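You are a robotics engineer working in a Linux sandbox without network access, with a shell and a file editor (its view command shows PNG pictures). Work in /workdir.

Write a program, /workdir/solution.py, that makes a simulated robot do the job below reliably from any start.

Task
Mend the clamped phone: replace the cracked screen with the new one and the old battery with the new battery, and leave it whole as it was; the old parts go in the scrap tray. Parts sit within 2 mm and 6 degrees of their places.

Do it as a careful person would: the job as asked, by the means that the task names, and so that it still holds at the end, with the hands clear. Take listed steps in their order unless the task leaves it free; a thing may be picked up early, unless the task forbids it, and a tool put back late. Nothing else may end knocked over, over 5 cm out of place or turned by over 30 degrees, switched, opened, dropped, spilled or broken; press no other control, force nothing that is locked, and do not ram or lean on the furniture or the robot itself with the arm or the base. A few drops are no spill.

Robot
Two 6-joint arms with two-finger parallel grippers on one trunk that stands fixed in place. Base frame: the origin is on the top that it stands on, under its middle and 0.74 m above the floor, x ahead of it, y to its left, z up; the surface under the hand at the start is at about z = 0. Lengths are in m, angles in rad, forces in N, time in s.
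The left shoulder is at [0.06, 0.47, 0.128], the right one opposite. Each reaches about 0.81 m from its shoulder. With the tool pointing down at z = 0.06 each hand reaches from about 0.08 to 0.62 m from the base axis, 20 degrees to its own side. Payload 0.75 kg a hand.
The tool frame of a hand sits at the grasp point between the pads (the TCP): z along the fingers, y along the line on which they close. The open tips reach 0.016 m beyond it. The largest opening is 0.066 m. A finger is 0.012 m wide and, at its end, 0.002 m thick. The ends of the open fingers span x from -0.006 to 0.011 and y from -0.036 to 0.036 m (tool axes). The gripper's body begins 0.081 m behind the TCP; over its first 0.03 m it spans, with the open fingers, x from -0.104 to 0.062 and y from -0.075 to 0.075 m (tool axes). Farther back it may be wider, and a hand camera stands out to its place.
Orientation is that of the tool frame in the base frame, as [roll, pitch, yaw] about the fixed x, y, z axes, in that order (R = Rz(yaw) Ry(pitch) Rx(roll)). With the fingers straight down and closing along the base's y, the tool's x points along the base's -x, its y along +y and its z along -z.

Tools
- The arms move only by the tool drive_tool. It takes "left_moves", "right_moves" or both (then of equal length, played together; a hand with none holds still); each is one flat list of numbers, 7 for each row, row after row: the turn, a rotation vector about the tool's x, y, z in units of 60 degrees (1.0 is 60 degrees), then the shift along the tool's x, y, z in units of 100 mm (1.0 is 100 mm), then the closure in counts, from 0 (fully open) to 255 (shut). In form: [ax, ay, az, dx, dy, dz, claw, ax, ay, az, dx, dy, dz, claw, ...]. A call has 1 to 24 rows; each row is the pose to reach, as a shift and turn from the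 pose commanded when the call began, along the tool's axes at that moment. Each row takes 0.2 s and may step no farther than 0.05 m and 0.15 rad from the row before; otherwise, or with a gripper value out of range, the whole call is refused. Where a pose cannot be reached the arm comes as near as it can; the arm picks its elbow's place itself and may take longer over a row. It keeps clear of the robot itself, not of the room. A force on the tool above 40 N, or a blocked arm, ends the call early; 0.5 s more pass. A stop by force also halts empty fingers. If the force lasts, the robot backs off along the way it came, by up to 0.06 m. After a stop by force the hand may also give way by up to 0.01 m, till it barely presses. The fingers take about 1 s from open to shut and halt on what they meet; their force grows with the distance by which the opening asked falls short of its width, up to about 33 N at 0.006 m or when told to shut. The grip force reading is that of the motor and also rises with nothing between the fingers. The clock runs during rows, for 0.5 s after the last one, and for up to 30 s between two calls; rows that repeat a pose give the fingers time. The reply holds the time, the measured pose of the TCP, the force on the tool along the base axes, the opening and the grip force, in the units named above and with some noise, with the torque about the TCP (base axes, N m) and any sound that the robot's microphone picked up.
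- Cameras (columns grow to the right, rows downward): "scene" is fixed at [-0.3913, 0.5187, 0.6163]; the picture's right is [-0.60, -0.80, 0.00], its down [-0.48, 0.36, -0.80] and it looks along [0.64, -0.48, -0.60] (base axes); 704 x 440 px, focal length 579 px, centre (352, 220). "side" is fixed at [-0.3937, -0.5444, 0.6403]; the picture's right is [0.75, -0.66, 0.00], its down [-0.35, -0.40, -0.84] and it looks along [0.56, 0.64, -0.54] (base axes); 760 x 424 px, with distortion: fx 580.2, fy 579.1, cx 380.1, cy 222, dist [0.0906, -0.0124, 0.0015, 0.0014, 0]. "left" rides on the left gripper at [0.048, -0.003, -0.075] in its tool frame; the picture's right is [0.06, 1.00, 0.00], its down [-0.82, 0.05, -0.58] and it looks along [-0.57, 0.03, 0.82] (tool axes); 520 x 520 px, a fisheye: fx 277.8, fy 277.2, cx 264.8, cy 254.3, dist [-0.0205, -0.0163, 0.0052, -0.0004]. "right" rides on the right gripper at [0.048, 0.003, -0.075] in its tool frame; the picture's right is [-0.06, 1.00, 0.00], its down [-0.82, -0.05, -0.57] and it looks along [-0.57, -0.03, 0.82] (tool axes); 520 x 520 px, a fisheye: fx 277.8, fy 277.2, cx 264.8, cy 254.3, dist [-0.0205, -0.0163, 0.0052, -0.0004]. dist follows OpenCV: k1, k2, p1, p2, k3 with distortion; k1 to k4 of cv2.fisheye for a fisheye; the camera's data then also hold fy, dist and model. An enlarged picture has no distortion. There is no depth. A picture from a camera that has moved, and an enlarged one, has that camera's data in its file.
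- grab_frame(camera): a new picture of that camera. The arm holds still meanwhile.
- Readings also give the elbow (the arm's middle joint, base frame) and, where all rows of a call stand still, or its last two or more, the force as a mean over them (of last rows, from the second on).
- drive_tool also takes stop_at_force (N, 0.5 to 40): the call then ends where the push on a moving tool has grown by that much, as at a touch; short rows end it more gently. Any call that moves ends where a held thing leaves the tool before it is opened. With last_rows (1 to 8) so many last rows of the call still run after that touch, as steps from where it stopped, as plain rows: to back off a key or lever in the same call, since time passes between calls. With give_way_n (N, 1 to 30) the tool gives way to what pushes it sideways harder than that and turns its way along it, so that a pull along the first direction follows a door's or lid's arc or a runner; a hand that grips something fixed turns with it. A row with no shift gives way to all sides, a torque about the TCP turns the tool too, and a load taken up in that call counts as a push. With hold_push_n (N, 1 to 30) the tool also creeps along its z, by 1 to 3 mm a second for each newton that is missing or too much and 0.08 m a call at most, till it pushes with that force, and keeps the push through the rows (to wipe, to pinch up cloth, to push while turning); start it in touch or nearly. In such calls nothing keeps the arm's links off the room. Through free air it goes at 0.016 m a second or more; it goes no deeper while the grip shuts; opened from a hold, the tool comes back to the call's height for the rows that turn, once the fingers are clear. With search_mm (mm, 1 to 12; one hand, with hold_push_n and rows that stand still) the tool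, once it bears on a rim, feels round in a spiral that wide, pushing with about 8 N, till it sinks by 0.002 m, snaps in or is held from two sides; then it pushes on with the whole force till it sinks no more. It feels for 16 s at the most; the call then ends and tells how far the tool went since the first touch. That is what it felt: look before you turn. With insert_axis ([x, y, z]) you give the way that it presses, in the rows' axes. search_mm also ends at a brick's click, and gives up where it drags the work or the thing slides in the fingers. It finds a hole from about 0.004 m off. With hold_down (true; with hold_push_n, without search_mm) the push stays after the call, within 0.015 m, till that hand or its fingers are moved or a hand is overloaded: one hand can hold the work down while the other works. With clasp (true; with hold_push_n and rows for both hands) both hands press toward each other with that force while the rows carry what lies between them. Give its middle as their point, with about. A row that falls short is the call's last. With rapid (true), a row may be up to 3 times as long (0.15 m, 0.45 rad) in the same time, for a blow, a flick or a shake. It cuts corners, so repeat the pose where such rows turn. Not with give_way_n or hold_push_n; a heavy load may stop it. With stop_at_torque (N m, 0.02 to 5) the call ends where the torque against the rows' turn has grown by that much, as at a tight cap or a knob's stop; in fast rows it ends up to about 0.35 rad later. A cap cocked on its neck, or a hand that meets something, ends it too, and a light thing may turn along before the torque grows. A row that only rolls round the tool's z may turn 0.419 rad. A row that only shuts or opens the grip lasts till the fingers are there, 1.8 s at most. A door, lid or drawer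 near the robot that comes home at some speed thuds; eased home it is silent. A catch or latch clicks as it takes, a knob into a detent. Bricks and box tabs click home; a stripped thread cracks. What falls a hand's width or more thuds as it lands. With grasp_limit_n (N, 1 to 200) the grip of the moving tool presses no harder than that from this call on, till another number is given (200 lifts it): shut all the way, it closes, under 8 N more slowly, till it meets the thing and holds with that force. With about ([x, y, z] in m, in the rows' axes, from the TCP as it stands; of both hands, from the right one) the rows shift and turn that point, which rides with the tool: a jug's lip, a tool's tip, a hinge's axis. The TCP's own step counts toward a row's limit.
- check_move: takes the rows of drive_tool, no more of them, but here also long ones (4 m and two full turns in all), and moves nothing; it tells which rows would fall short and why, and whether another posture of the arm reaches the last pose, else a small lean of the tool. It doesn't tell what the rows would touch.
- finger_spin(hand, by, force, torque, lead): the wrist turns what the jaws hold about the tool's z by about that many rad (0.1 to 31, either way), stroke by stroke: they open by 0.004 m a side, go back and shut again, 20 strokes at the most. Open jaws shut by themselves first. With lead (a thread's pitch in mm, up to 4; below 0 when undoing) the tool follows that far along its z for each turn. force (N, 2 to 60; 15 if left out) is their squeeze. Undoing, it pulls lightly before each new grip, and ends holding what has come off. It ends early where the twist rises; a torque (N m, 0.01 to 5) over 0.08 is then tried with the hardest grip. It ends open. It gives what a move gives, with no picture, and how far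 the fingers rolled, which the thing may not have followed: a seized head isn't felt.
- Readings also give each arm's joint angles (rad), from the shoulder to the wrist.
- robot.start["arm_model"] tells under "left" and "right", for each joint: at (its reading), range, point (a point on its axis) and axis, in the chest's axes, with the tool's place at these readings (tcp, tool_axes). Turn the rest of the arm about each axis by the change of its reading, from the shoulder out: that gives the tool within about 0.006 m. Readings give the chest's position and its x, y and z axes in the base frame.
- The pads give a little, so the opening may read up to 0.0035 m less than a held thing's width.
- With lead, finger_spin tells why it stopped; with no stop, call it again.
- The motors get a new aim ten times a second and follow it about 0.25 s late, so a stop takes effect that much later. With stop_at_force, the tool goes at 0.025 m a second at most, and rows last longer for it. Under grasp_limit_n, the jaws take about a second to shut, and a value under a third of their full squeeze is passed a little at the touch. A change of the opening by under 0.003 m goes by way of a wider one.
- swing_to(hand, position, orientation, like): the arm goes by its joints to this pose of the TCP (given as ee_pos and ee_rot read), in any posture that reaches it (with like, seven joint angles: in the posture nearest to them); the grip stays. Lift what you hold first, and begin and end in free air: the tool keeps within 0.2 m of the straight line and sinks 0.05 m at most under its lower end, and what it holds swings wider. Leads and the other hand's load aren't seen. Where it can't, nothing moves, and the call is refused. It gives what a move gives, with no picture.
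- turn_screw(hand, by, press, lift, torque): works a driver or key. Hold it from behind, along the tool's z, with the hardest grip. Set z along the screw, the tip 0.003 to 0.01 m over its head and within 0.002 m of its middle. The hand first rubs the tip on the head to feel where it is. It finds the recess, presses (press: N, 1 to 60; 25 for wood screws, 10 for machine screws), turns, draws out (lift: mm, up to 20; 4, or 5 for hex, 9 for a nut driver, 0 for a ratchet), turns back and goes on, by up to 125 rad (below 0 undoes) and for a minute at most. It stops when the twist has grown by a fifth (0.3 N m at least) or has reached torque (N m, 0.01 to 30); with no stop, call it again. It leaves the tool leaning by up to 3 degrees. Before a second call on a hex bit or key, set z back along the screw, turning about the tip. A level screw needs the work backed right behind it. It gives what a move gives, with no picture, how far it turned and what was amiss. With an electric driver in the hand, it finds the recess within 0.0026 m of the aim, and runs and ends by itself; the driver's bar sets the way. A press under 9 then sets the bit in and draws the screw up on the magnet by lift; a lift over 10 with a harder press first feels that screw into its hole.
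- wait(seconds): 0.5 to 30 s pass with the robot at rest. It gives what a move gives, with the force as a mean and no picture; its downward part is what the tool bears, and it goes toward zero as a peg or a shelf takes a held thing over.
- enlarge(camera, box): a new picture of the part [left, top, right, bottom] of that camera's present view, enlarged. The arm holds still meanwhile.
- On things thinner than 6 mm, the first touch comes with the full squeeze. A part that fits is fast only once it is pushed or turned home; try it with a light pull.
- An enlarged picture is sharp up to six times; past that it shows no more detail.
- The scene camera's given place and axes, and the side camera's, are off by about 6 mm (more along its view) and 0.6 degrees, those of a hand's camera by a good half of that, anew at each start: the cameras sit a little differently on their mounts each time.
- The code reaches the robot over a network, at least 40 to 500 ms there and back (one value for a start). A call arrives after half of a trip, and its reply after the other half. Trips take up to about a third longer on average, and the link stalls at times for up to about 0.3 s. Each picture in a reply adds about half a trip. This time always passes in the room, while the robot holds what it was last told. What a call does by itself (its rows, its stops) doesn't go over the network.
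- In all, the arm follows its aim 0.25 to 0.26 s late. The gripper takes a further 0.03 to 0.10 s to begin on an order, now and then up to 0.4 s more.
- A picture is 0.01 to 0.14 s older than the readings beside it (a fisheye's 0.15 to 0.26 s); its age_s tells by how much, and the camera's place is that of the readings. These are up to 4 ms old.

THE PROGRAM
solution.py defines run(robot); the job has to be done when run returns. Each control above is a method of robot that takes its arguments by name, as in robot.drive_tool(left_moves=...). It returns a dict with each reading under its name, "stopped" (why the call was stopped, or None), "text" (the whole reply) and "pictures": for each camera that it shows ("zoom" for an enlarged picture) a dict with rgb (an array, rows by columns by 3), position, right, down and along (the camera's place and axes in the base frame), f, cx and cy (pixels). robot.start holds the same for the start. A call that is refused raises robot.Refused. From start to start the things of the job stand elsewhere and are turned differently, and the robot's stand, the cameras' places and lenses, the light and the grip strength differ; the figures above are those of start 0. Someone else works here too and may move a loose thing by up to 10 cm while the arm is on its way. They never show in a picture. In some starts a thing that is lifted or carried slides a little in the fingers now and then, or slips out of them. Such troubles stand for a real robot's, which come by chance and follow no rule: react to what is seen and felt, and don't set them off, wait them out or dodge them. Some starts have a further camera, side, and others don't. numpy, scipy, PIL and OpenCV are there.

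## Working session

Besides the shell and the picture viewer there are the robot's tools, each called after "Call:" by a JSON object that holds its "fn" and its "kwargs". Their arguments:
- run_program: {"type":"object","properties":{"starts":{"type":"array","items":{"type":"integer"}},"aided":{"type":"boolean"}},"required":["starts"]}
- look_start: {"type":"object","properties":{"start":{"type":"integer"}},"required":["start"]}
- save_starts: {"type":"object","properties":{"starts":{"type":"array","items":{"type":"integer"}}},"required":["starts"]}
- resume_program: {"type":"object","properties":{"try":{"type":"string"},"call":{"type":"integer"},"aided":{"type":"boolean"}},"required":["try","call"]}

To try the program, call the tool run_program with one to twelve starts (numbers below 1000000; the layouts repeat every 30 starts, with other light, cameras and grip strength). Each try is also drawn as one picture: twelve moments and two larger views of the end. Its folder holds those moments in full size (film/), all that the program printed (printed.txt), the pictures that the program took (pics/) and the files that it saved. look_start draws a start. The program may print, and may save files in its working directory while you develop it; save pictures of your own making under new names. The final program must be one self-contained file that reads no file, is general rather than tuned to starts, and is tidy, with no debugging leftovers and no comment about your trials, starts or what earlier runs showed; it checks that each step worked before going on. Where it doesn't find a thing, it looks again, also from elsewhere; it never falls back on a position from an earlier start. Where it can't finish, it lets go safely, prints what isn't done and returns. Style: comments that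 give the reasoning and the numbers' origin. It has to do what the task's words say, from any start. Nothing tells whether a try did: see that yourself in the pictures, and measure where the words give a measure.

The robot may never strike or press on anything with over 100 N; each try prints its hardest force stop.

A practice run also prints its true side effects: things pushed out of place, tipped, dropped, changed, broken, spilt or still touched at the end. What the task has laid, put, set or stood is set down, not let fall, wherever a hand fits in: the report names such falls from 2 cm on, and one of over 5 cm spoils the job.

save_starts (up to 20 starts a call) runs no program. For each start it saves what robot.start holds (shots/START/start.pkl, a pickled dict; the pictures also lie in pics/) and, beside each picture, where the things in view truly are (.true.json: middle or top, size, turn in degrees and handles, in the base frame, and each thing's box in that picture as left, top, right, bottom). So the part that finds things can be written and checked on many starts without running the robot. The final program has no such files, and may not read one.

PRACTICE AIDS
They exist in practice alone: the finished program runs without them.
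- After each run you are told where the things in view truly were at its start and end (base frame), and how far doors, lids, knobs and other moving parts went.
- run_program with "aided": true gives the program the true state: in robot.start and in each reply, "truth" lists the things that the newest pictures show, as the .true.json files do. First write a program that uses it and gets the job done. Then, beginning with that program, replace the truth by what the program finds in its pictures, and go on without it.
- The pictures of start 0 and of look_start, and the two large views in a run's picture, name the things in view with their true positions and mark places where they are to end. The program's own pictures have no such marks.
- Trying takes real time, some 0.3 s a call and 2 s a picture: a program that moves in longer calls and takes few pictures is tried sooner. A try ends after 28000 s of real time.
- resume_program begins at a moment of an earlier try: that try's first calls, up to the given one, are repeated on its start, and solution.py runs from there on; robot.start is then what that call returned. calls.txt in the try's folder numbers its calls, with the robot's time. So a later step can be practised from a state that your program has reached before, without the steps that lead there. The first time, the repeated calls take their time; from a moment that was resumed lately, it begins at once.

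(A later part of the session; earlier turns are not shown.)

```bash
cd /workdir; sed -n 1,330p src/5_job.py
```

```text
# --------------------------------------------------------------------------------------------- job

CRUISE = 42  # the fingertips' height on the way: 13 mm over the phone, yet no long fall for a part that slips
RESTS = {"right": (280, -340, 180), "left": (280, 340, 180)}  # each out of the other hand's way
# Close looks at a place, as ahead of it, aside and height; they differ by 20 degrees or so in their line of sight.
CLOSE_LOOKS = [(30, 0, 110), (0, 50, 140), (60, -50, 140), (-20, -30, 110)]
# From 200 mm up a camera sees a strip of bench 220 mm deep and 600 mm wide; these strips overlap.
LOOKOUTS = {"right": [(280, -90, 200), (400, -60, 200), (170, -190, 200)],
            "left": [(300, 210, 200), (190, 190, 200), (410, 210, 200), (90, 210, 200), (190, 20, 200)]}
# After each trouble all looks are taken from a little elsewhere; never lower or farther out, where the leaflet is.
SHIFTS = [(0, 0, 0), (0, 25, 15), (-15, -25, 5), (-25, 0, 30), (0, -20, 25)]


class Job:
    def __init__(self, robot):
        self.ear = Ear()
        self.right, self.left = self.hands = Hand(robot, "right", self.ear), Hand(robot, "left", self.ear)
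        self.clamp, self.tray = clamp(), tray()
        self.close_looks, self.troubles = cycle(CLOSE_LOOKS), 0
        self.old_screen, self.new_screen = screen("cracked screen", False), screen("new screen", True)
        self.old_battery, self.new_battery = battery("old battery", False), battery("new battery", True)
        self.coil, self.bracket = coil(), bracket()
        self.parts = [self.old_screen, self.new_screen, self.old_battery, self.new_battery, self.coil, self.bracket]

    def steps(self):
        return [
            ("find the phone, the tray and the spares", self.survey),
            ("scrap the cracked screen", lambda: self.scrap(self.old_screen)),
            ("look inside the phone", self.look_inside),
            ("take out the coil plate", lambda: self.park(self.coil)),
            ("take out the bracket", lambda: self.park(self.bracket)),
            ("scrap the old battery", lambda: self.scrap(self.old_battery)),
            ("put in the new battery", lambda: self.install(self.new_battery)),
            ("put back the bracket", lambda: self.install(self.bracket)),
            ("put back the coil plate", lambda: self.install(self.coil)),
            ("put on the new screen", lambda: self.install(self.new_screen)),
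            ("see that the old parts are still in the tray", self.check_tray),
        ]

    # ----------------------------------------------------------------------------------- moving

    def travel(self, hand, goal):
        """Take the hand to a goal at cruising height or above, with the other hand out of its way."""
        self.rest(self.other(hand))
        self.cruise(hand, goal)

    def nearer(self, pose):
        return min(self.hands, key=lambda hand: hand.reach(pose[:3, 3]))

    def other(self, hand):
        return self.left if hand is self.right else self.right

    def clamp_x(self):
        """How far out the clamp stands, or the least that it can; the leaflet's foot is 210 mm or more behind it."""
        return 190 if self.clamp.pose is None else self.clamp.pose[0, 3]

    def go_to_look(self, hand, place, aside=0.0):
        self.travel(hand, hand.viewpoint(np.add(place, SHIFTS[self.troubles % len(SHIFTS)]), aside))

    def view_from(self, hand, place, aside=0.0):
        self.go_to_look(hand, place, aside)
        return self.look(hand)[0]

    def rest(self, hand):
        goal = pose_of(RESTS[hand.side], OUTWARD)
        if apart(hand.tip, goal) > 30:
            self.cruise(hand, goal)

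    def cruise(self, hand, goal):
        if hand.tip[2, 3] < CRUISE - 3:
            hand.glide(at_height(hand.tip, CRUISE))
        if abs(hand.yaw_to(goal)) > 0.5:
            # Turning, the gripper sweeps 130 mm around it. That is clear of the robot's mast from
            # x = 190 on, and of whatever stands behind the boards up to 60 mm beyond the clamp.
            place = (hand.tip + goal)[:3, 3] / 2
            place[0] = np.clip(place[0], 190, self.clamp_x() + 60)
            joints = hand.chain.backward(pose_of(place, hand.tip[:3, :3]), hand.joints + hand.errors)
            for roll in (hand.joints[5], hand.joints_for(goal)[5]):
                joints[5] = roll + hand.errors[5]
                hand.glide(hand.chain.forward(joints)[0])
        hand.glide(goal)

    def steer(self, hand, part, goal, half, tolerance):
        """Go to a goal that depends on what is seen, till a look from there confirms it."""
        for _ in range(5):
            hand.settle(goal(), half, np.array(tolerance))
            self.sight(hand, part)
            if (part.fixed or part is hand.part) and not hand.has_bearings():  # such a goal hangs on the clamp
                raise Trouble(f"the {hand.side} hand has lost its bearings on the clamp")
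            if hand.is_at(goal(), half, 1.3 * np.array(tolerance)):
                return
        raise Trouble(f"the hand would not line up with the {part.name}")

    # ----------------------------------------------------------------------------------- seeing

    def others(self, thing):
        return [other for other in (self.clamp, self.tray, *self.parts) if other is not thing and not other.lost]

    def look(self, hand, focus=None):
        """Take pictures; where they show the clamp, put the hand's readings right by it."""
        if hand.part:
            hand.part.pose = hand.tip @ hand.hold
        views = hand.look(focus.corners(14) if focus else None)
        if self.clamp.fixed and apart(hand.tip, self.clamp.pose) < 80 + hand.tip[2, 3] / 2:
            self.check_bearings(hand, views)
        if hand.part:
            hand.part.pose = hand.tip @ hand.hold
        return views

    def check_bearings(self, hand, views):
        expected, others = self.clamp.pose, self.others(self.clamp)
        seen, score = follow(views, self.clamp, expected, (0.5, 0.005) if hand.has_bearings() else (2, 0.015), others)
        # The fit may have caught on a neighbouring edge. A wider one tells, unless a held screen hides too much.
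        if score < SURE and hand.part not in (self.old_screen, self.new_screen):
            other, better = follow(views, self.clamp, expected, (6, 0.05), others)
            if better > max(FOUND, score + 0.1):
                seen, score = other, better
        hand.astray = score < SEEN + 0.05  # a wrong correction is worse than none
        if not hand.astray:
            hand.correct(expected @ inverse(seen), views)

    def take_bearings(self, hand):
        """Put the hand's readings right from a view of all of the clamp, however far off they are."""
        hand.correct(self.clamp.pose @ inverse(self.clamp_from(hand)), [])

    def sight(self, hand, thing, spread=(3, 0.02), least=SEEN):
        """Measure a thing that is about where it is believed to be; under the least agreement it is lost."""
        views, others = self.look(hand, thing), self.others(thing)
        if thing.fixed:
            return
        if thing is hand.part:
            if not hand.grasp.square:
                return
            spread = (0.5, 3, 1.5, 0.04, 0.02, 0.01)  # it can slide and swing between the pads, but no more
        pose, score = follow(views, thing, thing.pose, spread, others)
        if score < FOUND and thing is not hand.part:  # far from the clamp, the hand's own place may be 20 mm off
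            guess, sure = search(views[0], thing, thing.pose[:3, 3], 40, others)
            if sure > FOUND:
                pose, score = follow(views, thing, facing(guess, pose) if thing.symmetric else guess, (2, 0.02), others)
        thing.lost = score < least
        if thing.lost:
            raise Trouble(f"the {thing.name} is not where it was")
        thing.pose = pose
        if thing is hand.part:
            hand.hold = inverse(hand.tip) @ pose

    def find(self, thing, hand):
        """Search for a lost thing: from close by if it has been seen before, then from every lookout."""
        if thing.lost and thing.pose is not None:
            self.search_near(thing, thing.pose)
        for each in (hand, self.other(hand)):
            for place in LOOKOUTS[each.side]:
                if thing.lost:
                    view = self.view_from(each, place)
                    middle = np.r_[view.pose[:2, 3] + (30, 0), thing.top]
                    pose, score = search(view, thing, middle, 240, self.others(thing))
                    if score > SURE and thing.pose is None:
                        thing.pose, thing.lost = pose, False
                    elif score > FOUND:  # from one side, a picture on the leaflet can pass for the thing
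                        self.search_near(thing, pose)
        if thing.lost:
            raise Trouble(f"the {thing.name} is nowhere to be seen")

    def search_near(self, thing, pose):
        """Look around a pose from three sides, and from others next time, since reflections hide edges."""
        hand, last = self.nearer(pose), pose[:2, 3]
        views = [self.view_from(hand, (np.clip(last[0], 60, self.clamp_x() + 100) + ahead, last[1] + aside, height))
                 for ahead, aside, height in islice(self.close_looks, 3)]
        heights = [thing.top] + [17, 28] * isinstance(thing, Part)  # it may lean on the phone or lie on it
        pose, score = search_jointly(views, thing, last, 130, heights, self.others(thing))
        # Three views count for more than one; but the bracket is so small and plain that chance matches much of it.
        if score > (0.8 if thing is self.bracket else (SEEN + FOUND) / 2):
            thing.pose, thing.lost = pose, False

    def survey(self):
        for hand in self.hands:  # an arm may begin stretched straight
            hand.swing(hand.command_for(hand.joints_for(hand.viewpoint(hand.tip[:3, 3])), STILL))
        for hand in self.hands:
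            places = iter(LOOKOUTS[hand.side])
            while not hand.find_fingers():
                place = next(places, None)
                if place is None:
                    raise Trouble(f"the {hand.side} camera doesn't show its fingers")
                self.go_to_look(hand, place)
        if not self.clamp.fixed:
            self.clamp.lost = True
            self.find(self.clamp, self.right)
            self.square_up(self.left)
            self.take_bearings(self.right)
            self.clamp.fixed, self.clamp.shapes = True, self.clamp.solids  # from now on the screen is a part of its own
            self.take_as_seated(self.old_screen)
        self.find(self.tray, self.right)
        self.find(self.new_battery, self.left)
        self.find(self.new_screen, self.left)

    def take_as_seated(self, part):
        part.pose, part.fixed, part.lost = self.clamp.pose @ part.seat, True, False
        self.ear.snapped = False

    def clamp_from(self, hand, aside=0.0):
        """The clamp's pose as this hand, unaware of its errors, sees it from 130 mm up."""
        place = self.clamp.pose[:3, 3] * (1, 1, 0)
        self.go_to_look(hand, place + (28, 0, 130), aside)
        pose, score = search(hand.look()[0], self.clamp, place, 60, self.others(self.clamp))
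        if score < FOUND:
            raise Trouble(f"the {hand.side} hand doesn't see the clamp")
        return facing(pose, self.clamp.pose)

    def square_up(self, hand):
        """Fix the clamp's pose on the bench; from here on it is the mark that both hands go by.

        The camera's heading is read several degrees off, but the hand's path is read truly; so the
        clamp's heading comes from one move of the hand, as read and as seen against the clamp.
        """
        poses, read = [], []
        for aside in (45, -45):
            poses.append(self.clamp_from(hand, aside))
            read.append(hand.tip[:3, 3])
        if np.linalg.norm(offset(*poses)[3:]) > 0.04:  # the joints' play turns the camera by half of that at most
            raise Trouble("two looks at the clamp disagree")
        seen = [carry(inverse(pose), place) for pose, place in zip(poses, read)]
        angles = [np.arctan2(*(last - first)[1::-1]) for first, last in (read, seen)]
        rotation = turn((angles[0] - angles[1]) * UP)
        self.clamp.pose = at_height(pose_of(np.mean(read, axis=0) - rotation @ np.mean(seen, axis=0), rotation), 0)
        hand.correct(self.clamp.pose @ inverse(poses[-1]), [])

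    def look_inside(self):
        """Tell the open phone's ends apart."""
        hand, inside = self.nearer(self.clamp.pose), Thing("inside", inside_shapes())
        view = self.view_from(hand, self.clamp.pose[:3, 3] + (35, 0, 70))
        ways = self.clamp.pose, half_turned(self.clamp.pose)
        scores = [agreement([view], inside, pose) for pose in ways]
        if max(scores) < min(scores) + 0.2:
            raise Trouble("the phone's inside doesn't show which end is which")
        self.clamp.pose = ways[np.argmax(scores)]
        self.clamp.shapes += inside.shapes
        for part in (self.coil, self.bracket, self.old_battery):
            self.take_as_seated(part)

    def free_spot(self, part):
        """A pose on the bench near the clamp where the part and the fingers meet nothing else."""
        hand, half, cell = self.nearer(part.pose), (240, 240), 4
        extent = np.max([abs(shape.points[:, :2]).max(axis=0) for shape in part.shapes], axis=0)
        footprint = np.ones(2 * ((extent + (17, 10)) // cell).astype(int)[::-1] + 1, np.uint8)  # with the fingers
        grasps = [grasp.pose for grasp in part.square_grasps() if grasp.pose[1, 3] == 0]
        for back, aside in ((20, 0), (110, 0), (60, 130), (60, -130)):
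            view = self.view_from(hand, self.clamp.pose[:3, 3] + (-back, aside, 200))
            plan, seen = view.plan(self.clamp.pose, half, cell)
            # Shade changes the bench's colour by a tenth; a board is lighter by a third.
            bare = seen & (abs(plan / np.median(plan[seen], axis=0) - 1).max(axis=2) < 0.17)
            fits = cv2.erode(bare.astype(np.uint8), footprint, borderValue=0)
            room = cell * cv2.distanceTransform(fits, cv2.DIST_L2, 5)
            best = np.inf, None
            for place, spare in zip(grid(half, cell)[::3, ::3].reshape(-1, 3), room[::3, ::3].ravel()):
                if spare > 0:
                    spot = self.clamp.pose @ pose_of(place + part.thickness * UP)
                    cost = min(self.strain(hand, spot @ grasp) for grasp in grasps)
                    best = min(best, (cost + apart(spot, part.pose) / 50 - min(spare, 20) / 5, spot), key=cost_of)
            if best[0] < 20:
                return best[1]
        raise Trouble(f"the bench has no room for the {part.name}")

    # --------------------------------------------------------------------------------- handling

    def strain(self, hand, pose):
        """What it costs the hand to stand at the pose: a long reach, a twisted wrist, the mast close by."""
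        try:
            roll = abs(hand.joints_for(pose)[5])
        except Trouble:
            return np.inf
        reach = hand.reach(pose[:3, 3])
        return (reach / 100 + max(0, reach - EASY_REACH) / 3 + roll + 100 * max(0, roll - 2.85)
                + max(0, 25 - hand.room(pose)))

    def choose_grasp(self, part, targets):
        """The hand and the grasp that serve best both where the part lies and at one of the targets."""
        options = []
        for grasp in part.grasps():
            depth = part.free_depth(grasp, self.others(part))
            cost = (np.linalg.norm(grasp.pose[:2, 3]) / 4 + (0 if grasp.square else 15 + grasp.rise / 3)
                    + 3 * (part.bite - depth) + 20 * (depth < FIRM_DEPTH) + 20 * sum(map(grasp.is_like, part.failed)))
            options += [(cost, hand, grasp) for hand in self.hands]
        best = np.inf, None, None
        for cost, hand, grasp in sorted(options, key=cost_of):
            if cost < best[0]:
                cost += self.strain(hand, part.pose @ grasp.pose)
                if grasp.square:
                    cost += min(self.strain(hand, target @ grasp.pose) for target in targets)
                best = min(best, (cost, hand, grasp), key=cost_of)
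        if best[1] is None:
            raise Trouble(f"no hand can take the {part.name} where it lies")
        return best[1:]

    def approach(self, part, targets):
        """Bring an open hand over the part; gives the hand and the grasp that are best after a close look."""
        for looks, spread in enumerate(((4, 0.04), (2, 0.02), (2, 0.02))):
            hand, grasp = self.choose_grasp(part, targets)
            goal = at_height(part.pose @ grasp.pose, max(CRUISE, part.pose[2, 3] + 25))
            if looks and hand.is_at(goal, (20, 20), 15) and abs(hand.opening - grasp.opening) < 1.5:
                break
            part.lost = not part.fixed  # till it is seen there
            self.travel(hand, goal)
            hand.open_to(grasp.opening)
            self.sight(hand, part, spread)
        return hand, grasp

    def shove(self, part):
        """Push a part that lies against the clamp along its length, if that helps; gives whether it was done."""
        start, shift = part.best_shove(self.others(part))
        if start is None or part.pose[2, 3] > 20:  # on the phone it would be pushed against the other parts
            return False
        hand, start = min(product(self.hands, (start, half_turned(start))), key=lambda pair: self.strain(*pair))
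        self.travel(hand, at_height(start, CRUISE))
        self.sight(hand, part)
        hand.open_to(0)
        part.lost, part.failed = True, []
        hand.glide(raised(start, 8), stride=8)
        hand.touch_down(start, (2, 5), (2, 2, 1))
        hand.glide(pose_of(shift + 6 * unit(shift)) @ start, stride=3)  # the first 6 mm close the gap
        hand.glide(raised(pose_of(shift) @ start, 8), stride=4)
        return True

    def straddle(self, hand, part, grasp):
        """Lower the open fingers around the part."""
        def goal(height):
            return part.pose @ grasp.pose @ pose_of(-height * UP)

        tips = grasp.width / 2, 5
```

```bash
cd /workdir; sed -n 331,800p src/5_job.py
```

```text
        hand.glide(goal(grasp.rise + 8))
        self.sight(hand, part)
        self.steer(hand, part, lambda: goal(grasp.rise + 3), tips, (0.7, 1.2, 1.0))
        if not part.fixed:
            part.failed.append(grasp)  # till it has worked
        for _ in range(2):
            hand.touch_down(goal(-part.bite), tips, (1.5, 2, 0.6))
            self.sight(hand, part)
            depth = offset(hand.tip, goal(0))[2]
            if abs(depth - part.bite) < 0.7:
                break
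        # The camera tells depth least well: tips that stand on the part's ground may seem 1.5 mm short of it.
        # A slanting hand lands on one finger, and if it bears down it sinks as that finger closes its 3 mm.
        gain = np.clip(part.bite - depth, 0, 3 * abs(goal(0)[2, 1]))
        if not 2.2 - gain < depth < part.bite + 0.9:
            raise Trouble(f"the fingertips are {depth:.1f} mm down the sides of the {part.name}")
        if gain > 0.6:
            hand.push(2)

    def grip(self, hand, part, grasp):
        """Close the fingers on the part and draw it out from under whatever overhangs it."""
        depth = part.free_depth(grasp, self.others(part))
        # Down to -4 mm the way is clear enough for a gentle try.
        if (depth < 1.5 or any(map(grasp.is_like, part.failed))) and self.shove(part) or depth < -4:
            part.lost = True
            raise Trouble(f"the fingers had no room beside the {part.name}")
        self.straddle(hand, part, grasp)
        way_out, part.fixed = part.way_out(self.others(part)), False
        hand.open_to(0)
        if not -4 < hand.opening - grasp.width < 1 + grasp.rise / 2:  # the pads give by up to 3.5 mm
            part.lost = True
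            raise Trouble(f"the fingers closed to {hand.opening:.1f} mm on the {part.name}")
        if grasp.square:  # the pads have centred the part and turned it square to themselves
            miss = offset(part.pose @ grasp.pose, hand.tip) * (1, 0, 1, 1, 1, 0)
            hand.hold = nudged(np.eye(4), miss) @ inverse(grasp.pose)
        else:  # it is carried as if it lay level on its lowest corner
            hand.hold = inverse(hand.tip) @ at_height(level(part.pose), part.corners()[:, 2].min())
        hand.part, hand.grasp, hand.taken_at = part, grasp, pose_of(way_out) @ hand.tip
        if way_out.any():
            hand.glide(raised(hand.taken_at, 1), stride=2)

    def lift(self, hand, targets):
        """Raise what the hand has gripped and level it; gives the target that the hand reaches best."""
        part = hand.part
        hand.glide(self.over(hand, level(hand.tip @ hand.hold), 3), stride=3)
        if hand.tip[2, 3] < CRUISE - 8:
            raise Trouble(f"the {part.name} does not come up")
        part.failed = []
        self.sight(hand, part)
        return min(targets, key=lambda target: self.strain(hand, target @ inverse(hand.hold)))

    def over(self, hand, target, extra=0):
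        """The hand's pose that has its part at cruising height over the target."""
        return at_height(target, CRUISE + hand.part.bite + extra) @ inverse(hand.hold)

    def fetch(self, part, targets):
        """Pick the part up squarely, so that it can be laid at one of the targets; gives the hand and that target."""
        hand, grasp = self.approach(part, targets)
        if not grasp.square:
            self.park(part)
            hand, grasp = self.approach(part, targets)
        if not grasp.square:
            raise Trouble(f"the {part.name} can't be taken squarely")
        self.grip(hand, part, grasp)
        return hand, self.lift(hand, targets)

    def let_go(self, hand):
        """Open the fingers where they are and draw them up."""
        part, hand.part = hand.part, None
        part.pose, part.lost = hand.tip @ hand.hold, not hand.grasp.square
        hand.open_to(hand.grasp.opening if hand.grasp.square else FULL_OPENING)
        hand.glide(at_height(hand.tip, CRUISE + 8), stride=8)

    def set_down(self, hand, target):
        part = hand.part
        self.travel(hand, self.over(hand, target))
        self.sight(hand, part, least=0)  # over something dark it may show badly, and a few mm don't matter here
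        hand.glide(raised(target, 6) @ inverse(hand.hold), stride=8)
        hand.touch_down(raised(target, -0.5) @ inverse(hand.hold), part.half, (3, 3, 3))
        self.let_go(hand)
        if part.lost:
            self.find(part, hand)
        else:
            self.sight(hand, part)

    def lay_in(self, part):
        """Bring the part to its seat in the phone."""
        seat = self.clamp.pose @ part.seat
        hand, seat = self.fetch(part, (seat, half_turned(seat)) if part.symmetric else (seat,))

        def goal(height):
            return raised(seat, height) @ inverse(hand.hold)

        # From right above, a held screen hides the clamp; so the hand takes its bearings from beside it.
        for aside in (40, 0) if part is self.new_screen else (0,):
            self.travel(hand, pose_of((-aside, 0, 0)) @ self.over(hand, seat))
            self.sight(hand, part)
        self.steer(hand, part, lambda: goal(part.hover + 3), part.half, (1.5, 1.5, 2.5))
        self.steer(hand, part, lambda: goal(part.hover), part.half, (0.5, 0.5, 1.2))
        # Any move may land a mm or two aside, so the last one is checked too. The fingers open while
        # they still bear down, as that keeps the part between its guides.
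        for _ in range(4):
            hand.step(goal(0))
            if self.ear.snapped or hand.is_at(goal(0), part.half, (0.9, 0.9, 2.5)):
                hand.push(3)
                if self.ear.snapped or hand.is_at(goal(0), part.half, (1.1, 1.1, 2.5)):
                    break
        self.let_go(hand)
        self.sight(hand, part)
        if part.clicks and not self.ear.snapped and self.off_seat(part) < 2.5:
            self.press(hand, part)

    def press(self, hand, part):
        """Press the part with the shut fingertips, harder step by step, till its catch takes."""
        top = pose_of(part.pose[:3, 3], hand.tip[:3, :3])
        hand.open_to(0)
        self.look(hand, part)
        hand.glide(raised(top, 3), stride=8)
        hand.touch_down(top, (2, 5), (2, 2, 1))
        for force in (4, 8, 12, 16):
            if not self.ear.snapped:
                hand.push(force)
        hand.relax()
        hand.glide(at_height(hand.tip, CRUISE + 8), stride=8)
        hand.open_to(hand.grasp.opening)
        self.sight(hand, part)

    # ------------------------------------------------------------------------------------ steps
    # Each step begins from whatever an earlier attempt has left, and ends by checking its result.

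    def in_tray(self, part):
        """Whether all of the part is inside the tray's rim and below it."""
        corners = carry(inverse(self.tray.pose), part.corners())
        return np.all(abs(corners[:, :2]) < self.tray.half + 3) and corners[:, 2].mean() < 0

    def off_seat(self, part):
        """How far the part's worst corner is from its place in the phone."""
        seat = self.clamp.pose @ part.seat
        corners = carry(inverse(facing(seat, part.pose) if part.symmetric else seat), part.corners())
        return np.linalg.norm(corners - carry(inverse(part.pose), part.corners()), axis=1).max()

    def scrap(self, part):
        def targets():
            aside = -21 if part is self.old_screen else 35  # side by side, with a finger's room between
            pose = facing(self.tray.pose, np.eye(4)) @ pose_of((aside, 0, part.thickness - 20))
            return pose, half_turned(pose)

        self.find(self.tray, self.right)
        self.find(part, self.right)
        if not self.in_tray(part):
            hand, target = self.fetch(part, targets())
            # From 55 mm farther back the camera sees the tray's near corners past the part.
            self.travel(hand, self.over(hand, target, 3) @ pose_of((55, 0, 0)))
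            self.sight(hand, self.tray, (4, 0.02), FOUND)
            self.set_down(hand, facing(targets()[0], target))
        if not self.in_tray(part):
            raise Trouble(f"the {part.name} is not inside the tray")

    def check_tray(self):
        old_parts = self.old_screen, self.old_battery
        for part in old_parts:
            self.scrap(part)
        self.go_to_look(self.right, self.tray.pose[:3, 3] + (30, 0, 80))
        for thing in (self.tray, *old_parts):
            self.sight(self.right, thing, (4, 0.04))
        if not all(map(self.in_tray, old_parts)):
            raise Trouble("an old part is no longer inside the tray")

    def park(self, part):
        self.find(part, self.right)
        spot = self.free_spot(part)
        targets = spot, half_turned(spot)
        hand, grasp = self.approach(part, targets)
        self.grip(hand, part, grasp)
        self.set_down(hand, self.lift(hand, targets))

    def install(self, part):
        def is_home():
            if part.clicks:
                return self.ear.snapped and self.off_seat(part) < 2.5
            return self.off_seat(part) < 1.5

        self.find(part, self.left)
        if not is_home():
            self.lay_in(part)
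        if not is_home():
            silence = " and has not clicked" * (part.clicks and not self.ear.snapped)
            raise Trouble(f"the {part.name} lies {self.off_seat(part):.1f} mm off its place{silence}")
        self.take_as_seated(part)

    def recover(self):
        """After a trouble: put back what is still held, free the fingers, lift them and get the bearings back."""
        self.troubles += 1
        for hand in self.hands:
            hand.relax()
            if hand.part:
                part = hand.part
                self.cruise(hand, at_height(hand.taken_at, CRUISE))
                hand.glide(raised(hand.taken_at, 2), stride=8)
                self.let_go(hand)
                part.lost = True
            elif hand.tip[2, 3] < CRUISE - 3:
                hand.open_to(hand.opening + 6)
                hand.glide(at_height(hand.tip, CRUISE + 8), stride=8)
            hand.open_to(FULL_OPENING)
        for hand in self.hands:
            if hand.astray:
                self.take_bearings(hand)


def attempt(robot, job, step):
    """Try a step till it works, twelve times at most; gives whether it did."""
    for _ in range(12):
        try:
            step()
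            return True
        except (Trouble, robot.Refused) as trouble:
            print(f"Trying again: {trouble}.")
        for _ in range(3):
            try:
                job.recover()
                break
            except (Trouble, robot.Refused) as trouble:
                print(f"While clearing up: {trouble}.")
    return False


def run(robot):
    job = Job(robot)
    steps = job.steps()
    while steps and attempt(robot, job, steps[0][1]):
        steps.pop(0)
    attempt(robot, job, lambda: [job.rest(hand) for hand in job.hands])
    print("Not done: " + "; ".join(name for name, _ in steps) + "." if steps else "The phone is mended.")
```

```bash
cd /workdir; cat src/3_vision.py; cat dev/hooks.py; cat dev/brief.sh dev/log.sh dev/build.sh
```

```text
# ------------------------------------------------------------------------------------------ vision
# Agreement is the share of a thing's edges that the pictures bear out. Glare and shadow may hide a third
# of a true outline, and among clutter a chance one may match half. So a thing counts as SEEN where it is
# expected, as FOUND elsewhere, and as SURE when no further look is needed.

SEEN, FOUND, SURE = 0.5, 0.65, 0.9


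def camera_pose(picture):
    """The camera's pose as the arm's readings give it."""
    axes = [picture["right"], picture["down"], picture["along"]]
    return pose_of(1000 * np.array(picture["position"]), rotation_from(axes))


class View:
    """A picture from a hand's camera, whole (a fisheye) or enlarged, and that camera's pose."""

    def __init__(self, picture, pose):
        self.pose = pose
        self.fisheye = picture["dist"] if picture.get("model") == "fisheye" else None
        self.focal = np.array([picture["f"], picture.get("fy", picture["f"])])
        # The given centre counts from a pixel's corner; these shifts make both kinds of picture agree.
        self.centre = np.array([picture["cx"], picture["cy"]]) - (0.3 if self.fisheye is None else 0.65)
        rgb = picture["rgb"].astype(np.float32) / 255
        self.soft = cv2.GaussianBlur(rgb, (0, 0), 0.8)
        self.light = rgb ** 2.2
        self.clear = np.zeros(rgb.shape[:2], np.uint8)
        self.clear[4:-4, 4:-4] = 1
        if self.fisheye is not None:
            rows, columns = np.indices(self.clear.shape)
            self.clear[np.hypot(columns - self.centre[0], rows - self.centre[1]) > 282] = 0  # the lens's rim

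    def project(self, points):
        local = carry(inverse(self.pose), points)
        if self.fisheye is None:
            return local[..., :2] / np.maximum(local[..., 2:], 1.0) * self.focal + self.centre
        angle = np.arctan2(np.linalg.norm(local[..., :2], axis=-1), local[..., 2])
        radius = angle * np.polyval([*self.fisheye[::-1], 1], angle ** 2)
        return unit(local[..., :2]) * radius[..., None] * self.focal + self.centre

    def shows(self, pixels):
        rows, columns = self.clear.shape
        pixels = np.clip(pixels, 0, (columns - 1, rows - 1)).astype(int)
        return self.clear[pixels[..., 1], pixels[..., 0]] > 0

    def blank_fingers(self, tip, opening):
        """Rule out the fingers and all of the gripper beyond them."""
        covered = np.zeros_like(self.clear)
        for side in (1, -1):
            near, first, second, far = finger_corners(opening, side)
            ring = [first, second, far + 0.6 * (far - second), far + (10, 40 * side, -30),
                    near + 0.7 * (near - first), first]
            edge = np.concatenate([np.linspace(a, b, 12) for a, b in zip(ring, ring[1:])])
            cv2.fillPoly(covered, [np.clip(self.project(carry(tip, edge)), -3000, 3000).astype(np.int32)], 1)
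        rim = 2 * int(self.focal[0] / 70) + 1  # 4 fisheye pixels
        self.clear[cv2.dilate(covered, np.ones((rim, rim), np.uint8)) > 0] = 0

    def plan(self, pose, half, cell):
        """The pose's xy plane as seen from straight above (rows along y), and where it is in sight."""
        pixels = self.project(carry(pose, grid(half, cell)))
        return sample(self.soft, pixels), self.shows(pixels)


def sample(image, pixels):
    flat = pixels.astype(np.float32).reshape(len(pixels), -1, 2)
    values = cv2.remap(image, flat, None, cv2.INTER_LINEAR, borderMode=cv2.BORDER_REPLICATE)
    return values.reshape(*pixels.shape[:-1], -1)


def toned(steps, tones):
    """How well colour steps agree with the edges' tones; never below 0, as glare can reverse a true edge."""
    return np.maximum(np.sum(steps * tones[..., :3], axis=-1), np.linalg.norm(steps, axis=-1) * tones[..., 3])


class Edges:
    """The points of a thing's edges that a view should show, if the thing is at the given pose."""

    def __init__(self, view, thing, pose, covers):
        self.view = view
        eye = carry(inverse(pose), view.pose[:3, 3])
        found = []
        for number, shape in enumerate(thing.shapes):
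            if shape.tone is not None:
                points, along = shape.outline(eye)
                seen = view.shows(view.project(carry(pose, points)))
                for other in thing.shapes:
                    if other is not shape:
                        seen &= ~other.hides(eye, points)
                found.append((points, along, np.tile(shape.tone, (len(seen), 1)), np.full(len(seen), number), seen))
        points, *found, seen = map(np.concatenate, zip(*found))
        for cover in covers:
            if apart(cover.pose, pose) < np.linalg.norm(cover.half) + np.linalg.norm(thing.half) + 30:
                into = inverse(cover.pose) @ pose
                line = carry(into, eye), carry(into, points)
                seen &= ~cover.solids[0].crowds(*line, 4 * np.linalg.norm(line[0]) / view.focal[0])  # 4 pixels
                for solid in cover.solids:
                    seen &= ~solid.hides(*line)
        self.points, along, self.tones, self.owners = (values[seen] for values in (points, *found))
        self.pixels = view.project(carry(pose, self.points))
        self.along = unit(view.project(carry(pose, self.points + 0.1 * along)) - self.pixels)
        self.across = self.along[:, ::-1] * (-1, 1)
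        self.found, self.strength = self.pixels, np.zeros(len(self.points))

    def seek(self, reach):
        """Find the picture's own edge within reach pixels across each point."""
        if not len(self.points):
            return self
        steps = np.arange(-reach - 3, reach + 3.1, 0.5)
        strips = (self.pixels[:, None, None] + steps[:, None, None] * self.across[:, None, None]
                  + np.array([-2, 0, 2])[:, None] * self.along[:, None, None])
        colour = sample(self.view.soft, strips).mean(axis=2)
        change, steps = colour[:, 4:] - colour[:, :-4], steps[2:-2]
        fit = toned(change, self.tones[:, None])
        peak = (fit >= np.roll(fit, 1, axis=1)) & (fit > np.roll(fit, -1, axis=1)) & (abs(steps) <= reach)
        best = np.argmax(peak * np.sqrt(fit) * np.exp(-0.5 * (steps / reach) ** 2), axis=1)
        chosen = np.arange(len(best)), best
        # Grain makes steps of about 0.008; one of 0.04 is surely an edge.
        self.strength = peak[chosen] * np.clip((fit[chosen] - 0.008) / 0.03, 0, 1)
        # The lens blurs light, not grey values, so the edge is the centroid of the slope in linear light.
        light = sample(self.view.light, strips).mean(axis=2)
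        slope = np.maximum(np.sum((light[:, 3:-1] - light[:, 1:-3]) * change[chosen][:, None], axis=2), 0)
        place = steps[best]
        for _ in range(3):
            weight = slope ** 2 * np.exp(-0.5 * ((steps - place[:, None]) / 1.3) ** 2)
            place = (weight @ steps + 1e-15 * place) / (weight.sum(axis=1) + 1e-15)
        self.found = self.pixels + place[:, None] * self.across
        return self

    def misses(self, pose):
        return np.sum((self.view.project(carry(pose, self.points)) - self.found) * self.across, axis=1)


def fit(views, thing, pose, expected, spread, reaches, covers=()):
    """Refine the pose till the thing's edges lie on those of the pictures.

    spread (shift and turn, or all six of their parts) says how far it is likely to be from the expected
    pose; that settles what the pictures leave open. Edges that disagree with the rest lose their weight.
    """
    stiffness = np.repeat(spread, 6 // len(spread)) ** -2.0
    probes = np.diag([0.01] * 3 + [1e-4] * 3)
    for reach in reaches:
        edges = [Edges(view, thing, pose, covers).seek(reach) for view in views]
        strength = np.concatenate([e.strength for e in edges])
        for round_ in range(1, 5):
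            misses, *moved = (np.concatenate([e.misses(p) for e in edges])
                              for p in [pose] + [nudged(pose, probe) for probe in probes])
            slopes = (np.transpose(moved) - misses[:, None]) / probes.diagonal()
            weight = strength / (1 + (misses / max(0.5, reach / 2 / round_)) ** 2) ** 2
            pose = nudged(pose, -np.linalg.solve(slopes.T @ (slopes * weight[:, None]) + np.diag(stiffness),
                                                 slopes.T @ (weight * misses) + stiffness * offset(pose, expected)))
    return pose


def agreement(views, thing, pose, covers=()):
    """The share of the thing's edges that the pictures bear out.

    For a thing that may have moved, and so be mistaken, it is little more than that of a telling shape.
    """
    edges = [Edges(view, thing, pose, covers).seek(2) for view in views]
    good = np.concatenate([(abs(e.misses(pose)) < 1.2) & (e.strength > 0.2) for e in edges])
    owners = np.concatenate([e.owners for e in edges])
    if len(good) < 25:
        return 0.0
    shares = [good[owners == k].mean() + 0.2 for k, shape in enumerate(thing.shapes)
              if shape.telling and not thing.fixed and np.sum(owners == k) >= 8]
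    return min([good.mean()] + shares)


def slide(view, thing, pose, span, covers=()):
    """Shift the pose in its own plane, by up to span, to where the edges agree best."""
    edges = Edges(view, thing, pose, covers)
    if len(edges.points) < 10:
        return pose
    soft = cv2.GaussianBlur(view.soft, (0, 0), 1.6)
    steps = np.linspace(-span, span, 25)
    shifts = np.stack(np.meshgrid(steps, steps, [0.0]), axis=-1).reshape(-1, 3)
    pixels = view.project(carry(pose, edges.points + shifts[:, None]))
    change = sample(soft, pixels + 1.5 * edges.across) - sample(soft, pixels - 1.5 * edges.across)
    score = np.mean(np.tanh(toned(change, edges.tones) / 0.06) * view.shows(pixels), axis=1)
    return pose @ pose_of(shifts[np.argmax(score)])


def follow(views, thing, expected, spread, covers=()):
    """The thing's pose near the expected one, and its agreement. The first view is the fisheye's.

    A fit can lock on to a neighbouring edge. So it looks no farther than the spread calls for, and
    a wide one starts both as expected and from the best shift.
    """
    if max(spread) < 1:
        pose = fit(views, thing, expected, expected, spread, (4, 3, 2), covers)
        return pose, agreement(views, thing, pose, covers)
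    results = []
    for pose in (expected, slide(views[0], thing, expected, 3 * max(spread), covers)):
        pose = fit(views[:1], thing, pose, expected, spread, (7, 5, 3, 2), covers)
        if len(views) > 1:
            pose = fit(views, thing, pose, expected, spread, (6, 4, 3, 2), covers)
        results.append((pose, agreement(views, thing, pose, covers)))
    return max(results, key=score_of)


def edge_votes(view, place, cells, cell, tone):
    """For 24 directions, how much each cell of a level square looks like an edge that faces that way."""
    plan, seen = view.plan(pose_of(place), [cells * cell] * 2, cell)
    plan = cv2.GaussianBlur(plan, (0, 0), 1.1)
    by_x, by_y = cv2.Sobel(plan, -1, 1, 0, scale=0.35), cv2.Sobel(plan, -1, 0, 1, scale=0.35)
    seen = cv2.erode(seen.astype(np.uint8), np.ones((3, 3), np.uint8))
    return [np.tanh(toned(by_x * np.cos(a) + by_y * np.sin(a), tone) / 0.05).astype(np.float32) * seen
            for a in np.arange(24) * np.pi / 12]


def outline_scores(view, thing, place, radius):
    """Try the thing's top outlines, lying level, at every spot and yaw within radius of the place.

    Gives each spot's best score and yaw, and the distance between spots.
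    """
    cell = np.clip(max(thing.half) / 22, 0.8, 4.5)
    shapes = [shape for shape in thing.shapes if shape.tone is not None]
    extent = max(np.linalg.norm(shape.points[:, :2], axis=1).max() for shape in shapes)
    inner, border = round(radius / cell), int(extent / cell) + 1
    votes = [edge_votes(view, place + shape.high[2] * UP, inner + border, cell, shape.tone) for shape in shapes]
    size = 2 * inner + 1
    best, best_yaw = np.full((size, size), -np.inf), np.zeros((size, size))
    for yaw in np.arange(0, np.pi if thing.symmetric else 2 * np.pi, 1.5 * cell / extent):
        score = np.zeros((size, size), np.float32)
        for shape, maps in zip(shapes, votes):
            stride = max(1, len(shape.points) // 30)
            points = np.round(shape.points[::stride] @ turn(yaw * UP).T / cell).astype(int) + border
            facing = np.arctan2(shape.normals[::stride, 1], shape.normals[::stride, 0]) + yaw
            for (x, y, _), k in zip(points, np.round(facing * 12 / np.pi).astype(int) % 24):
                score += maps[k][y:y + size, x:x + size] / len(points)
        best_yaw[score > best] = yaw
        best = np.maximum(best, score)
    return best, best_yaw, cell


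def search(view, thing, place, radius, covers=()):
    """The thing's likeliest pose within radius of the place in this view, and its agreement."""
    scores, yaws, cell = outline_scores(view, thing, place, radius)
    best = None, 0.0
    for _ in range(16):
        row, column = np.unravel_index(np.argmax(scores), scores.shape)
        scores[max(0, row - 7):row + 8, max(0, column - 7):column + 8] = -np.inf
        spot = (np.array([column, row]) - len(scores) // 2) * cell
        for start in thing.starts(view, pose_of(place + np.r_[spot, 0], turn(yaws[row, column] * UP)), covers):
            pose = fit([view], thing, start, start, (8.0, 0.06), (7, 5, 4, 3, 2), covers)
            score = agreement([view], thing, pose, covers)
            if 0.3 < score < 0.95:  # a side may have caught on a shadow; a wider pass frees it
                again = fit([view], thing, pose, start, (8.0, 0.06), (10, 8, 6, 4, 3, 2), covers)
                pose, score = max((pose, score), (again, agreement([view], thing, again, covers)), key=score_of)
            # The leaflet's pictures of the parts fit only at a wrong height or slant, and a thing that
            # is mostly out of sight can't be told from others.
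            if (score > best[1] and abs(pose[2, 3] - place[2]) < 30 and tilt(pose) < tilt(start) + 0.3
                    and in_sight(view, thing, pose) > 0.45 and thing.may_be_at(view, pose, covers)):
                best = pose, score
        if best[1] > SURE or np.isinf(scores).all():
            break
    return best


def search_jointly(views, thing, place, radius, heights, covers):
    """The pose that several views from different sides bear out best, and its mean agreement.

    Among clutter one view alone may favour a chance outline, and it tells little of a thing's tilt.
    """
    best = None, 0.0
    for view, height in product(views, heights):
        guess, _ = search(view, thing, np.r_[place, height], radius, covers)
        if guess is not None:
            pose = fit(views, thing, guess, guess, (8.0, 0.2), (10, 7, 5, 4, 3, 2), covers)
            # Each view's own pose may be off by a mm or two.
            own = [fit([each], thing, pose, pose, (2, 0.015), (5, 4, 3, 2), covers) for each in views]
            score = np.mean([agreement([each], thing, seen, covers) for each, seen in zip(views, own)])
            if score > best[1] and thing.may_be_at(view, pose, covers):
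                best = pose, score
        if best[1] > 0.85:
            break
    return best


def in_sight(view, thing, pose):
    """The share that is in the picture of the least visible of the thing's outline and telling shapes."""
    shapes = [shape for k, shape in enumerate(thing.shapes) if shape.telling or k == 0]
    return min(view.shows(view.project(carry(pose, shape.points))).mean() for shape in shapes)


# ======================================================================== DEV HOOKS (not in the final)
import pickle, traceback, time as _time
np.set_printoptions(precision=2, suppress=True, linewidth=190)
DEV = dict(calls=0, time=0, truth={}, pics=0, log=[], last=None)
def say(*a):
    with open('dev.txt', 'a') as f: print('[%3d %5.1f]' % (DEV['calls'], DEV['time']), *a, file=f)
    if a[0].startswith(('STOPPED', 'END')): print(DEV['calls'], *a)
def deg(e): return '%s %s' % (np.round(e[:3], 2), np.round(np.degrees(e[3:]), 1))
class Spy:
    def __init__(s, robot): s._r = robot; s.start = robot.start; s.Refused = robot.Refused
    def __getattr__(s, name):
        def call(**kw):
            r = getattr(s._r, name)(**kw); DEV['calls'] += 1; DEV['time'] = r.get('time_s', DEV['time'])
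            if 'right_ee_pos' in r: DEV['last'] = r
            for t in r.get('truth', []) or []:
                if 'centre' in t: DEV['truth'][t['name']] = t
            if r.get('heard'): say('HEARD', r['heard'])
            if r.get('stopped'): say('STOPPED', r['stopped'])
            DEV['log'].append((DEV['calls'], name, kw, {k: v for k, v in r.items() if k not in ('pictures', 'text', 'truth')}))
            return r
        return call
def draw_dev(view, thing, pose, covers):
    im = np.ascontiguousarray((255 * view.light[:, :, ::-1] ** (0.7 / 2.2) * np.where(view.clear, 1, .75)[..., None]).astype(np.uint8))
    if pose is not None:
        e = Edges(view, thing, pose, covers).seek(2)
        for a, m, w in zip(e.pixels, e.misses(pose), e.strength):
            cv2.circle(im, tuple(int(round(v * 16)) for v in a), 14, (0, 255, 0) if abs(m) < 1.2 and w > .2 else (0, 0, 255), -1, cv2.LINE_AA, 4)
    return im
SIGHTS = []
def TRUE_NAME(thing): return {'bracket': 'connector bracket'}.get(thing.name, thing.name)
_vi, _vb = View.__init__, View.blank_fingers
def _view_init(self, picture, pose): _vi(self, picture, pose); self.key = (list(picture['position']), picture['f'], picture['cx'], float(picture['rgb'][::16, ::16].sum())); self.blank = None
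def _view_blank(self, tip, opening): _vb(self, tip, opening); self.blank = (inverse(self.pose) @ tip, opening)
View.__init__, View.blank_fingers = _view_init, _view_blank
def record(kind, views, thing, expected, pose, score, covers):
    SIGHTS.append(dict(kind=kind, call=DEV['calls'], name=thing.name, poses=[v.pose.copy() for v in views], keys=[v.key for v in views], blanks=[v.blank for v in views], args=DEV.get('args'), inside=len(JOB.clamp.solids) > len(clamp().solids), expected=expected, pose=pose, score=score, covers=[(c.name, c.pose.copy()) for c in covers], shapes=len(thing.shapes), truth=DEV['truth'].get(TRUE_NAME(thing))))
    if OPT.get('draw', 1) and (score < OPT.get('draw_below', 2)):
        cv2.imwrite('o%04d_%s.jpg' % (DEV['calls'], thing.name.replace(' ', '_')), np.hstack([draw_dev(v, thing, pose, covers) for v in views]))
_follow = follow
def follow(views, thing, expected, spread, covers=()):
    DEV['args'] = spread
    pose, score = _follow(views, thing, expected, spread, covers)
    say('   follow %-14s %.2f' % (thing.name, score), 'moved', deg(offset(pose, expected)), ('in clamp ' + deg(offset(pose, JOB.clamp.pose))) if thing is not JOB.clamp and JOB.clamp.pose is not None else '')
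    record('follow', views, thing, expected, pose, score, covers)
    return pose, score
_search = search
def search(view, thing, place, radius, covers=()):
    DEV['args'] = (place, radius)
    pose, score = _search(view, thing, place, radius, covers)
    say('   search %-14s %.2f' % (thing.name, score), None if pose is None else (pose[:3, 3].round(1), round(np.degrees(heading(pose)), 1), round(np.degrees(tilt(pose)), 1)), DEV['truth'].get(TRUE_NAME(thing), {}).get('centre'))
    record('search', [view], thing, None, pose, score, covers)
    return pose, score
_jointly = search_jointly
def search_jointly(views, thing, *a):
    pose, score = _jointly(views, thing, *a)
    say('   JOINT  %-14s %.2f' % (thing.name, score), None if pose is None else (pose[:3, 3].round(1), round(np.degrees(heading(pose)), 1), round(np.degrees(tilt(pose)), 1)), [DEV['truth'].get(TRUE_NAME(thing), {}).get(k) for k in ('centre', 'yaw', 'tilt')])
    return pose, score
def wrap(cls, name, after):
    old = getattr(cls, name)
    def new(self, *a, **kw):
        c = DEV['calls']; out = old(self, *a, **kw); after(self, DEV['calls'] - c, out, *a, **kw); return out
    setattr(cls, name, new)
def force(h): return DEV['last'][h.side + '_contact_force']
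wrap(Hand, 'settle', lambda h, n, out, goal, *a: n and say('  settle', h.side, n, deg(offset(h.tip, goal))))
wrap(Hand, 'touch_down', lambda h, n, out, goal, *a: say('  touch', h.side, n, deg(offset(h.tip, goal))))
wrap(Hand, 'glide', lambda h, n, out, goal, *a, **k: say('  glide', h.side, goal[:3, 3].round(0), 'j6 %.2f' % h.joints[5], deg(offset(h.tip, goal))))
wrap(Hand, 'push', lambda h, n, out, f, *g: say('  push', f, 'tip', deg(offset(h.tip, JOB.clamp.pose))[:24], force(h), h.opening))
wrap(Hand, 'open_to', lambda h, n, out, w: say('  open', h.side, w, '->', round(h.opening, 1), DEV['last'][h.side + '_grasp_force']))
wrap(Hand, 'find_fingers', lambda h, n, out: say('  fingers', h.side, out, h.mount[:3, 3].round(1)))
wrap(Job, 'choose_grasp', lambda j, n, out, part, *a: say(' grasp', part.name, out[0].side, 'square' if out[1].square else 'UPRIGHT', 'at %s width %.1f rise %.1f depth %.1f' % (out[1].pose[:2, 3].round(), out[1].width, out[1].rise, part.free_depth(out[1], j.others(part)))))
wrap(Job, 'sight', lambda j, n, out, hand, thing, *a, **k: thing is hand.part and say('   hold', deg(offset(hand.hold, inverse(hand.grasp.pose)))))
wrap(Hand, 'step', lambda h, n, out, goal: OPT.get('steps') and say('    step', deg(offset(h.tip, goal))))
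wrap(Part, 'best_shove', lambda j, n, out, o: say('  SHOVE', out[0] is not None and (out[0][:3, 3].round(), out[1].round())))
wrap(Part, 'way_out', lambda j, n, out, o: out.any() and say('  WAYOUT', out))
wrap(Job, 'off_seat', lambda j, n, out, part: say('   off_seat %.2f' % out))
def things(job): return [job.clamp, job.tray] + job.parts
def state(job):
    return dict(calls=DEV['calls'], start={k: v for k, v in job.right.robot.start.items()}, things={t.name: {k: v for k, v in t.__dict__.items() if k in ('pose', 'top', 'lost', 'fixed')} for t in things(job)}, inside=len(job.clamp.solids) > len(clamp().solids),
                job={k: v for k, v in job.__dict__.items() if isinstance(v, (dict, int, float, str, set))},
                hands={h.side: dict({k: v for k, v in h.__dict__.items() if k not in ('robot', 'chain', 'part', 'ear', 'grasp')}, part=h.part and h.part.name) for h in job.hands})
def restore(spy, file):
    S = pickle.load(open(file, 'rb')); now = spy.start; spy.start = S['start']; job = Job(spy); DEV['calls'] = S['calls']; DEV['last'] = now
    named = {t.name: t for t in things(job)}
    for n, d in S['things'].items(): named[n].lost = d['pose'] is None; named[n].__dict__.update(d); named[n].fixed = d.get('fixed', d.get('seated') or n == 'clamp')
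    if job.clamp.fixed: job.clamp.shapes = job.clamp.solids
    if S['inside']: job.clamp.shapes += inside_shapes()
    job.__dict__.update(S['job'])
    for h in job.hands:
        d = S['hands'][h.side]; h.__dict__.update(d); h.part = named.get(d['part'])
    return job
_steps = Job.steps
def steps(self):
    out = []
    for k, (name, step) in enumerate(_steps(self)):
        if k < OPT.get('first', 0) or k > OPT.get('last', 99): continue
        def go(k=k, name=name, step=step):
            DEV['step'] = k; say('==== STEP', k, name); pickle.dump(state(self), open('state%d_%d.pkl' % (k, DEV['calls']), 'wb'))
            try: step()
            except Trouble as t: say('!!!! TROUBLE', t); raise
            say('   errors', [(h.errors * 1e3).round(0) for h in self.hands], 'shortfall', [(h.shortfall[1:] * 1e3).round(1).tolist() for h in self.hands])
        out.append((name, go))
    return out
Job.steps = steps
_run, _Job = run, Job
def run(robot):
    global JOB, Job
    spy = Spy(robot); t0 = _time.process_time()
    if OPT.get('auto'):
        import glob, os, re
        def distance(file):
            S = pickle.load(open(file, 'rb'))
            return sum(abs(S['hands'][k]['joints'] - np.array(spy.start[k + '_joint angles'])[TURNING]).sum() for k in ('left', 'right'))
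        OPT['state'] = min(('/workdir/runs/%s.pkl' % n for n in OPT['auto']), key=distance)
        OPT['first'] = int(re.search(r'state(\d+)_', OPT['state']).group(1)); OPT['first'] = OPT['from99'] if OPT['first'] == 99 else OPT['first']; OPT['last'] = OPT['first'] + OPT.get('more', 0)
        print(OPT['state'], distance(OPT['state']))
    JOB = restore(spy, OPT['state']) if OPT.get('state') else _Job(spy)
    Job = lambda robot: JOB
    try: (OPT.get('main') or _run)(spy)
    except Exception as e: print('CRASH', repr(e), [f.name for f in traceback.extract_tb(e.__traceback__)][2:]); say('CRASH', traceback.format_exc())
    finally:
        pickle.dump(dict(log=DEV['log'], sights=SIGHTS), open('log.pkl', 'wb')); pickle.dump(state(JOB), open('state99_%d.pkl' % DEV['calls'], 'wb'))
        say('END cpu %.0f' % (_time.process_time() - t0))
#!/bin/sh
# brief.sh RUN : per start, the sounds, troubles, holds, seats
for d in /workdir/runs/$1*; do echo "== $(basename $d)"; grep -h 'FORCED\|JOINT\|HEARD\|TROUBLE\|off_seat\|STEP\|CRASH' $d/dev.txt | sed 's/^\[ *\([0-9]*\) *[0-9.]*\] */\1:/; s/==== STEP \([0-9]*\).*/\n S\1/; s/HEARD //; s/off_seat /o/; s/!!!! TROUBLE/!!/' | tr '\n' ' ' | sed 's/[0-9]*:  S/ | S/g'; echo; done
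#!/bin/sh
# log.sh RUN [from-call] [to-call]
f=$(ls -d /workdir/runs/$1/dev.txt /workdir/runs/$1*/dev.txt 2>/dev/null | head -1)
[ -f /workdir/runs/$1/dev.txt ] && f=/workdir/runs/$1/dev.txt
grep '^\[' $f | sed 's/np.float64//g; s/array//g; s/  */ /g; s/\[ /[/g; s/ \]/]/g; s/\.\([] ]\)/\1/g' | awk -v a=${2:-0} -v b=${3:-99999} '{c=substr($1,2)+0; if (c>=a && c<=b) print}'
#!/bin/sh
# build.sh            -> the final solution.py
# build.sh 'OPT dict' [extra.py] -> solution.py with dev hooks
cd /workdir; cat src/*.py > solution.py
if [ -n "$1" ]; then cat dev/hooks.py >> solution.py; echo "OPT = dict($1)" >> solution.py; [ -n "$2" ] && cat "$2" >> solution.py; fi
python3 -c "compile(open('solution.py').read(),'solution.py','exec')"
```

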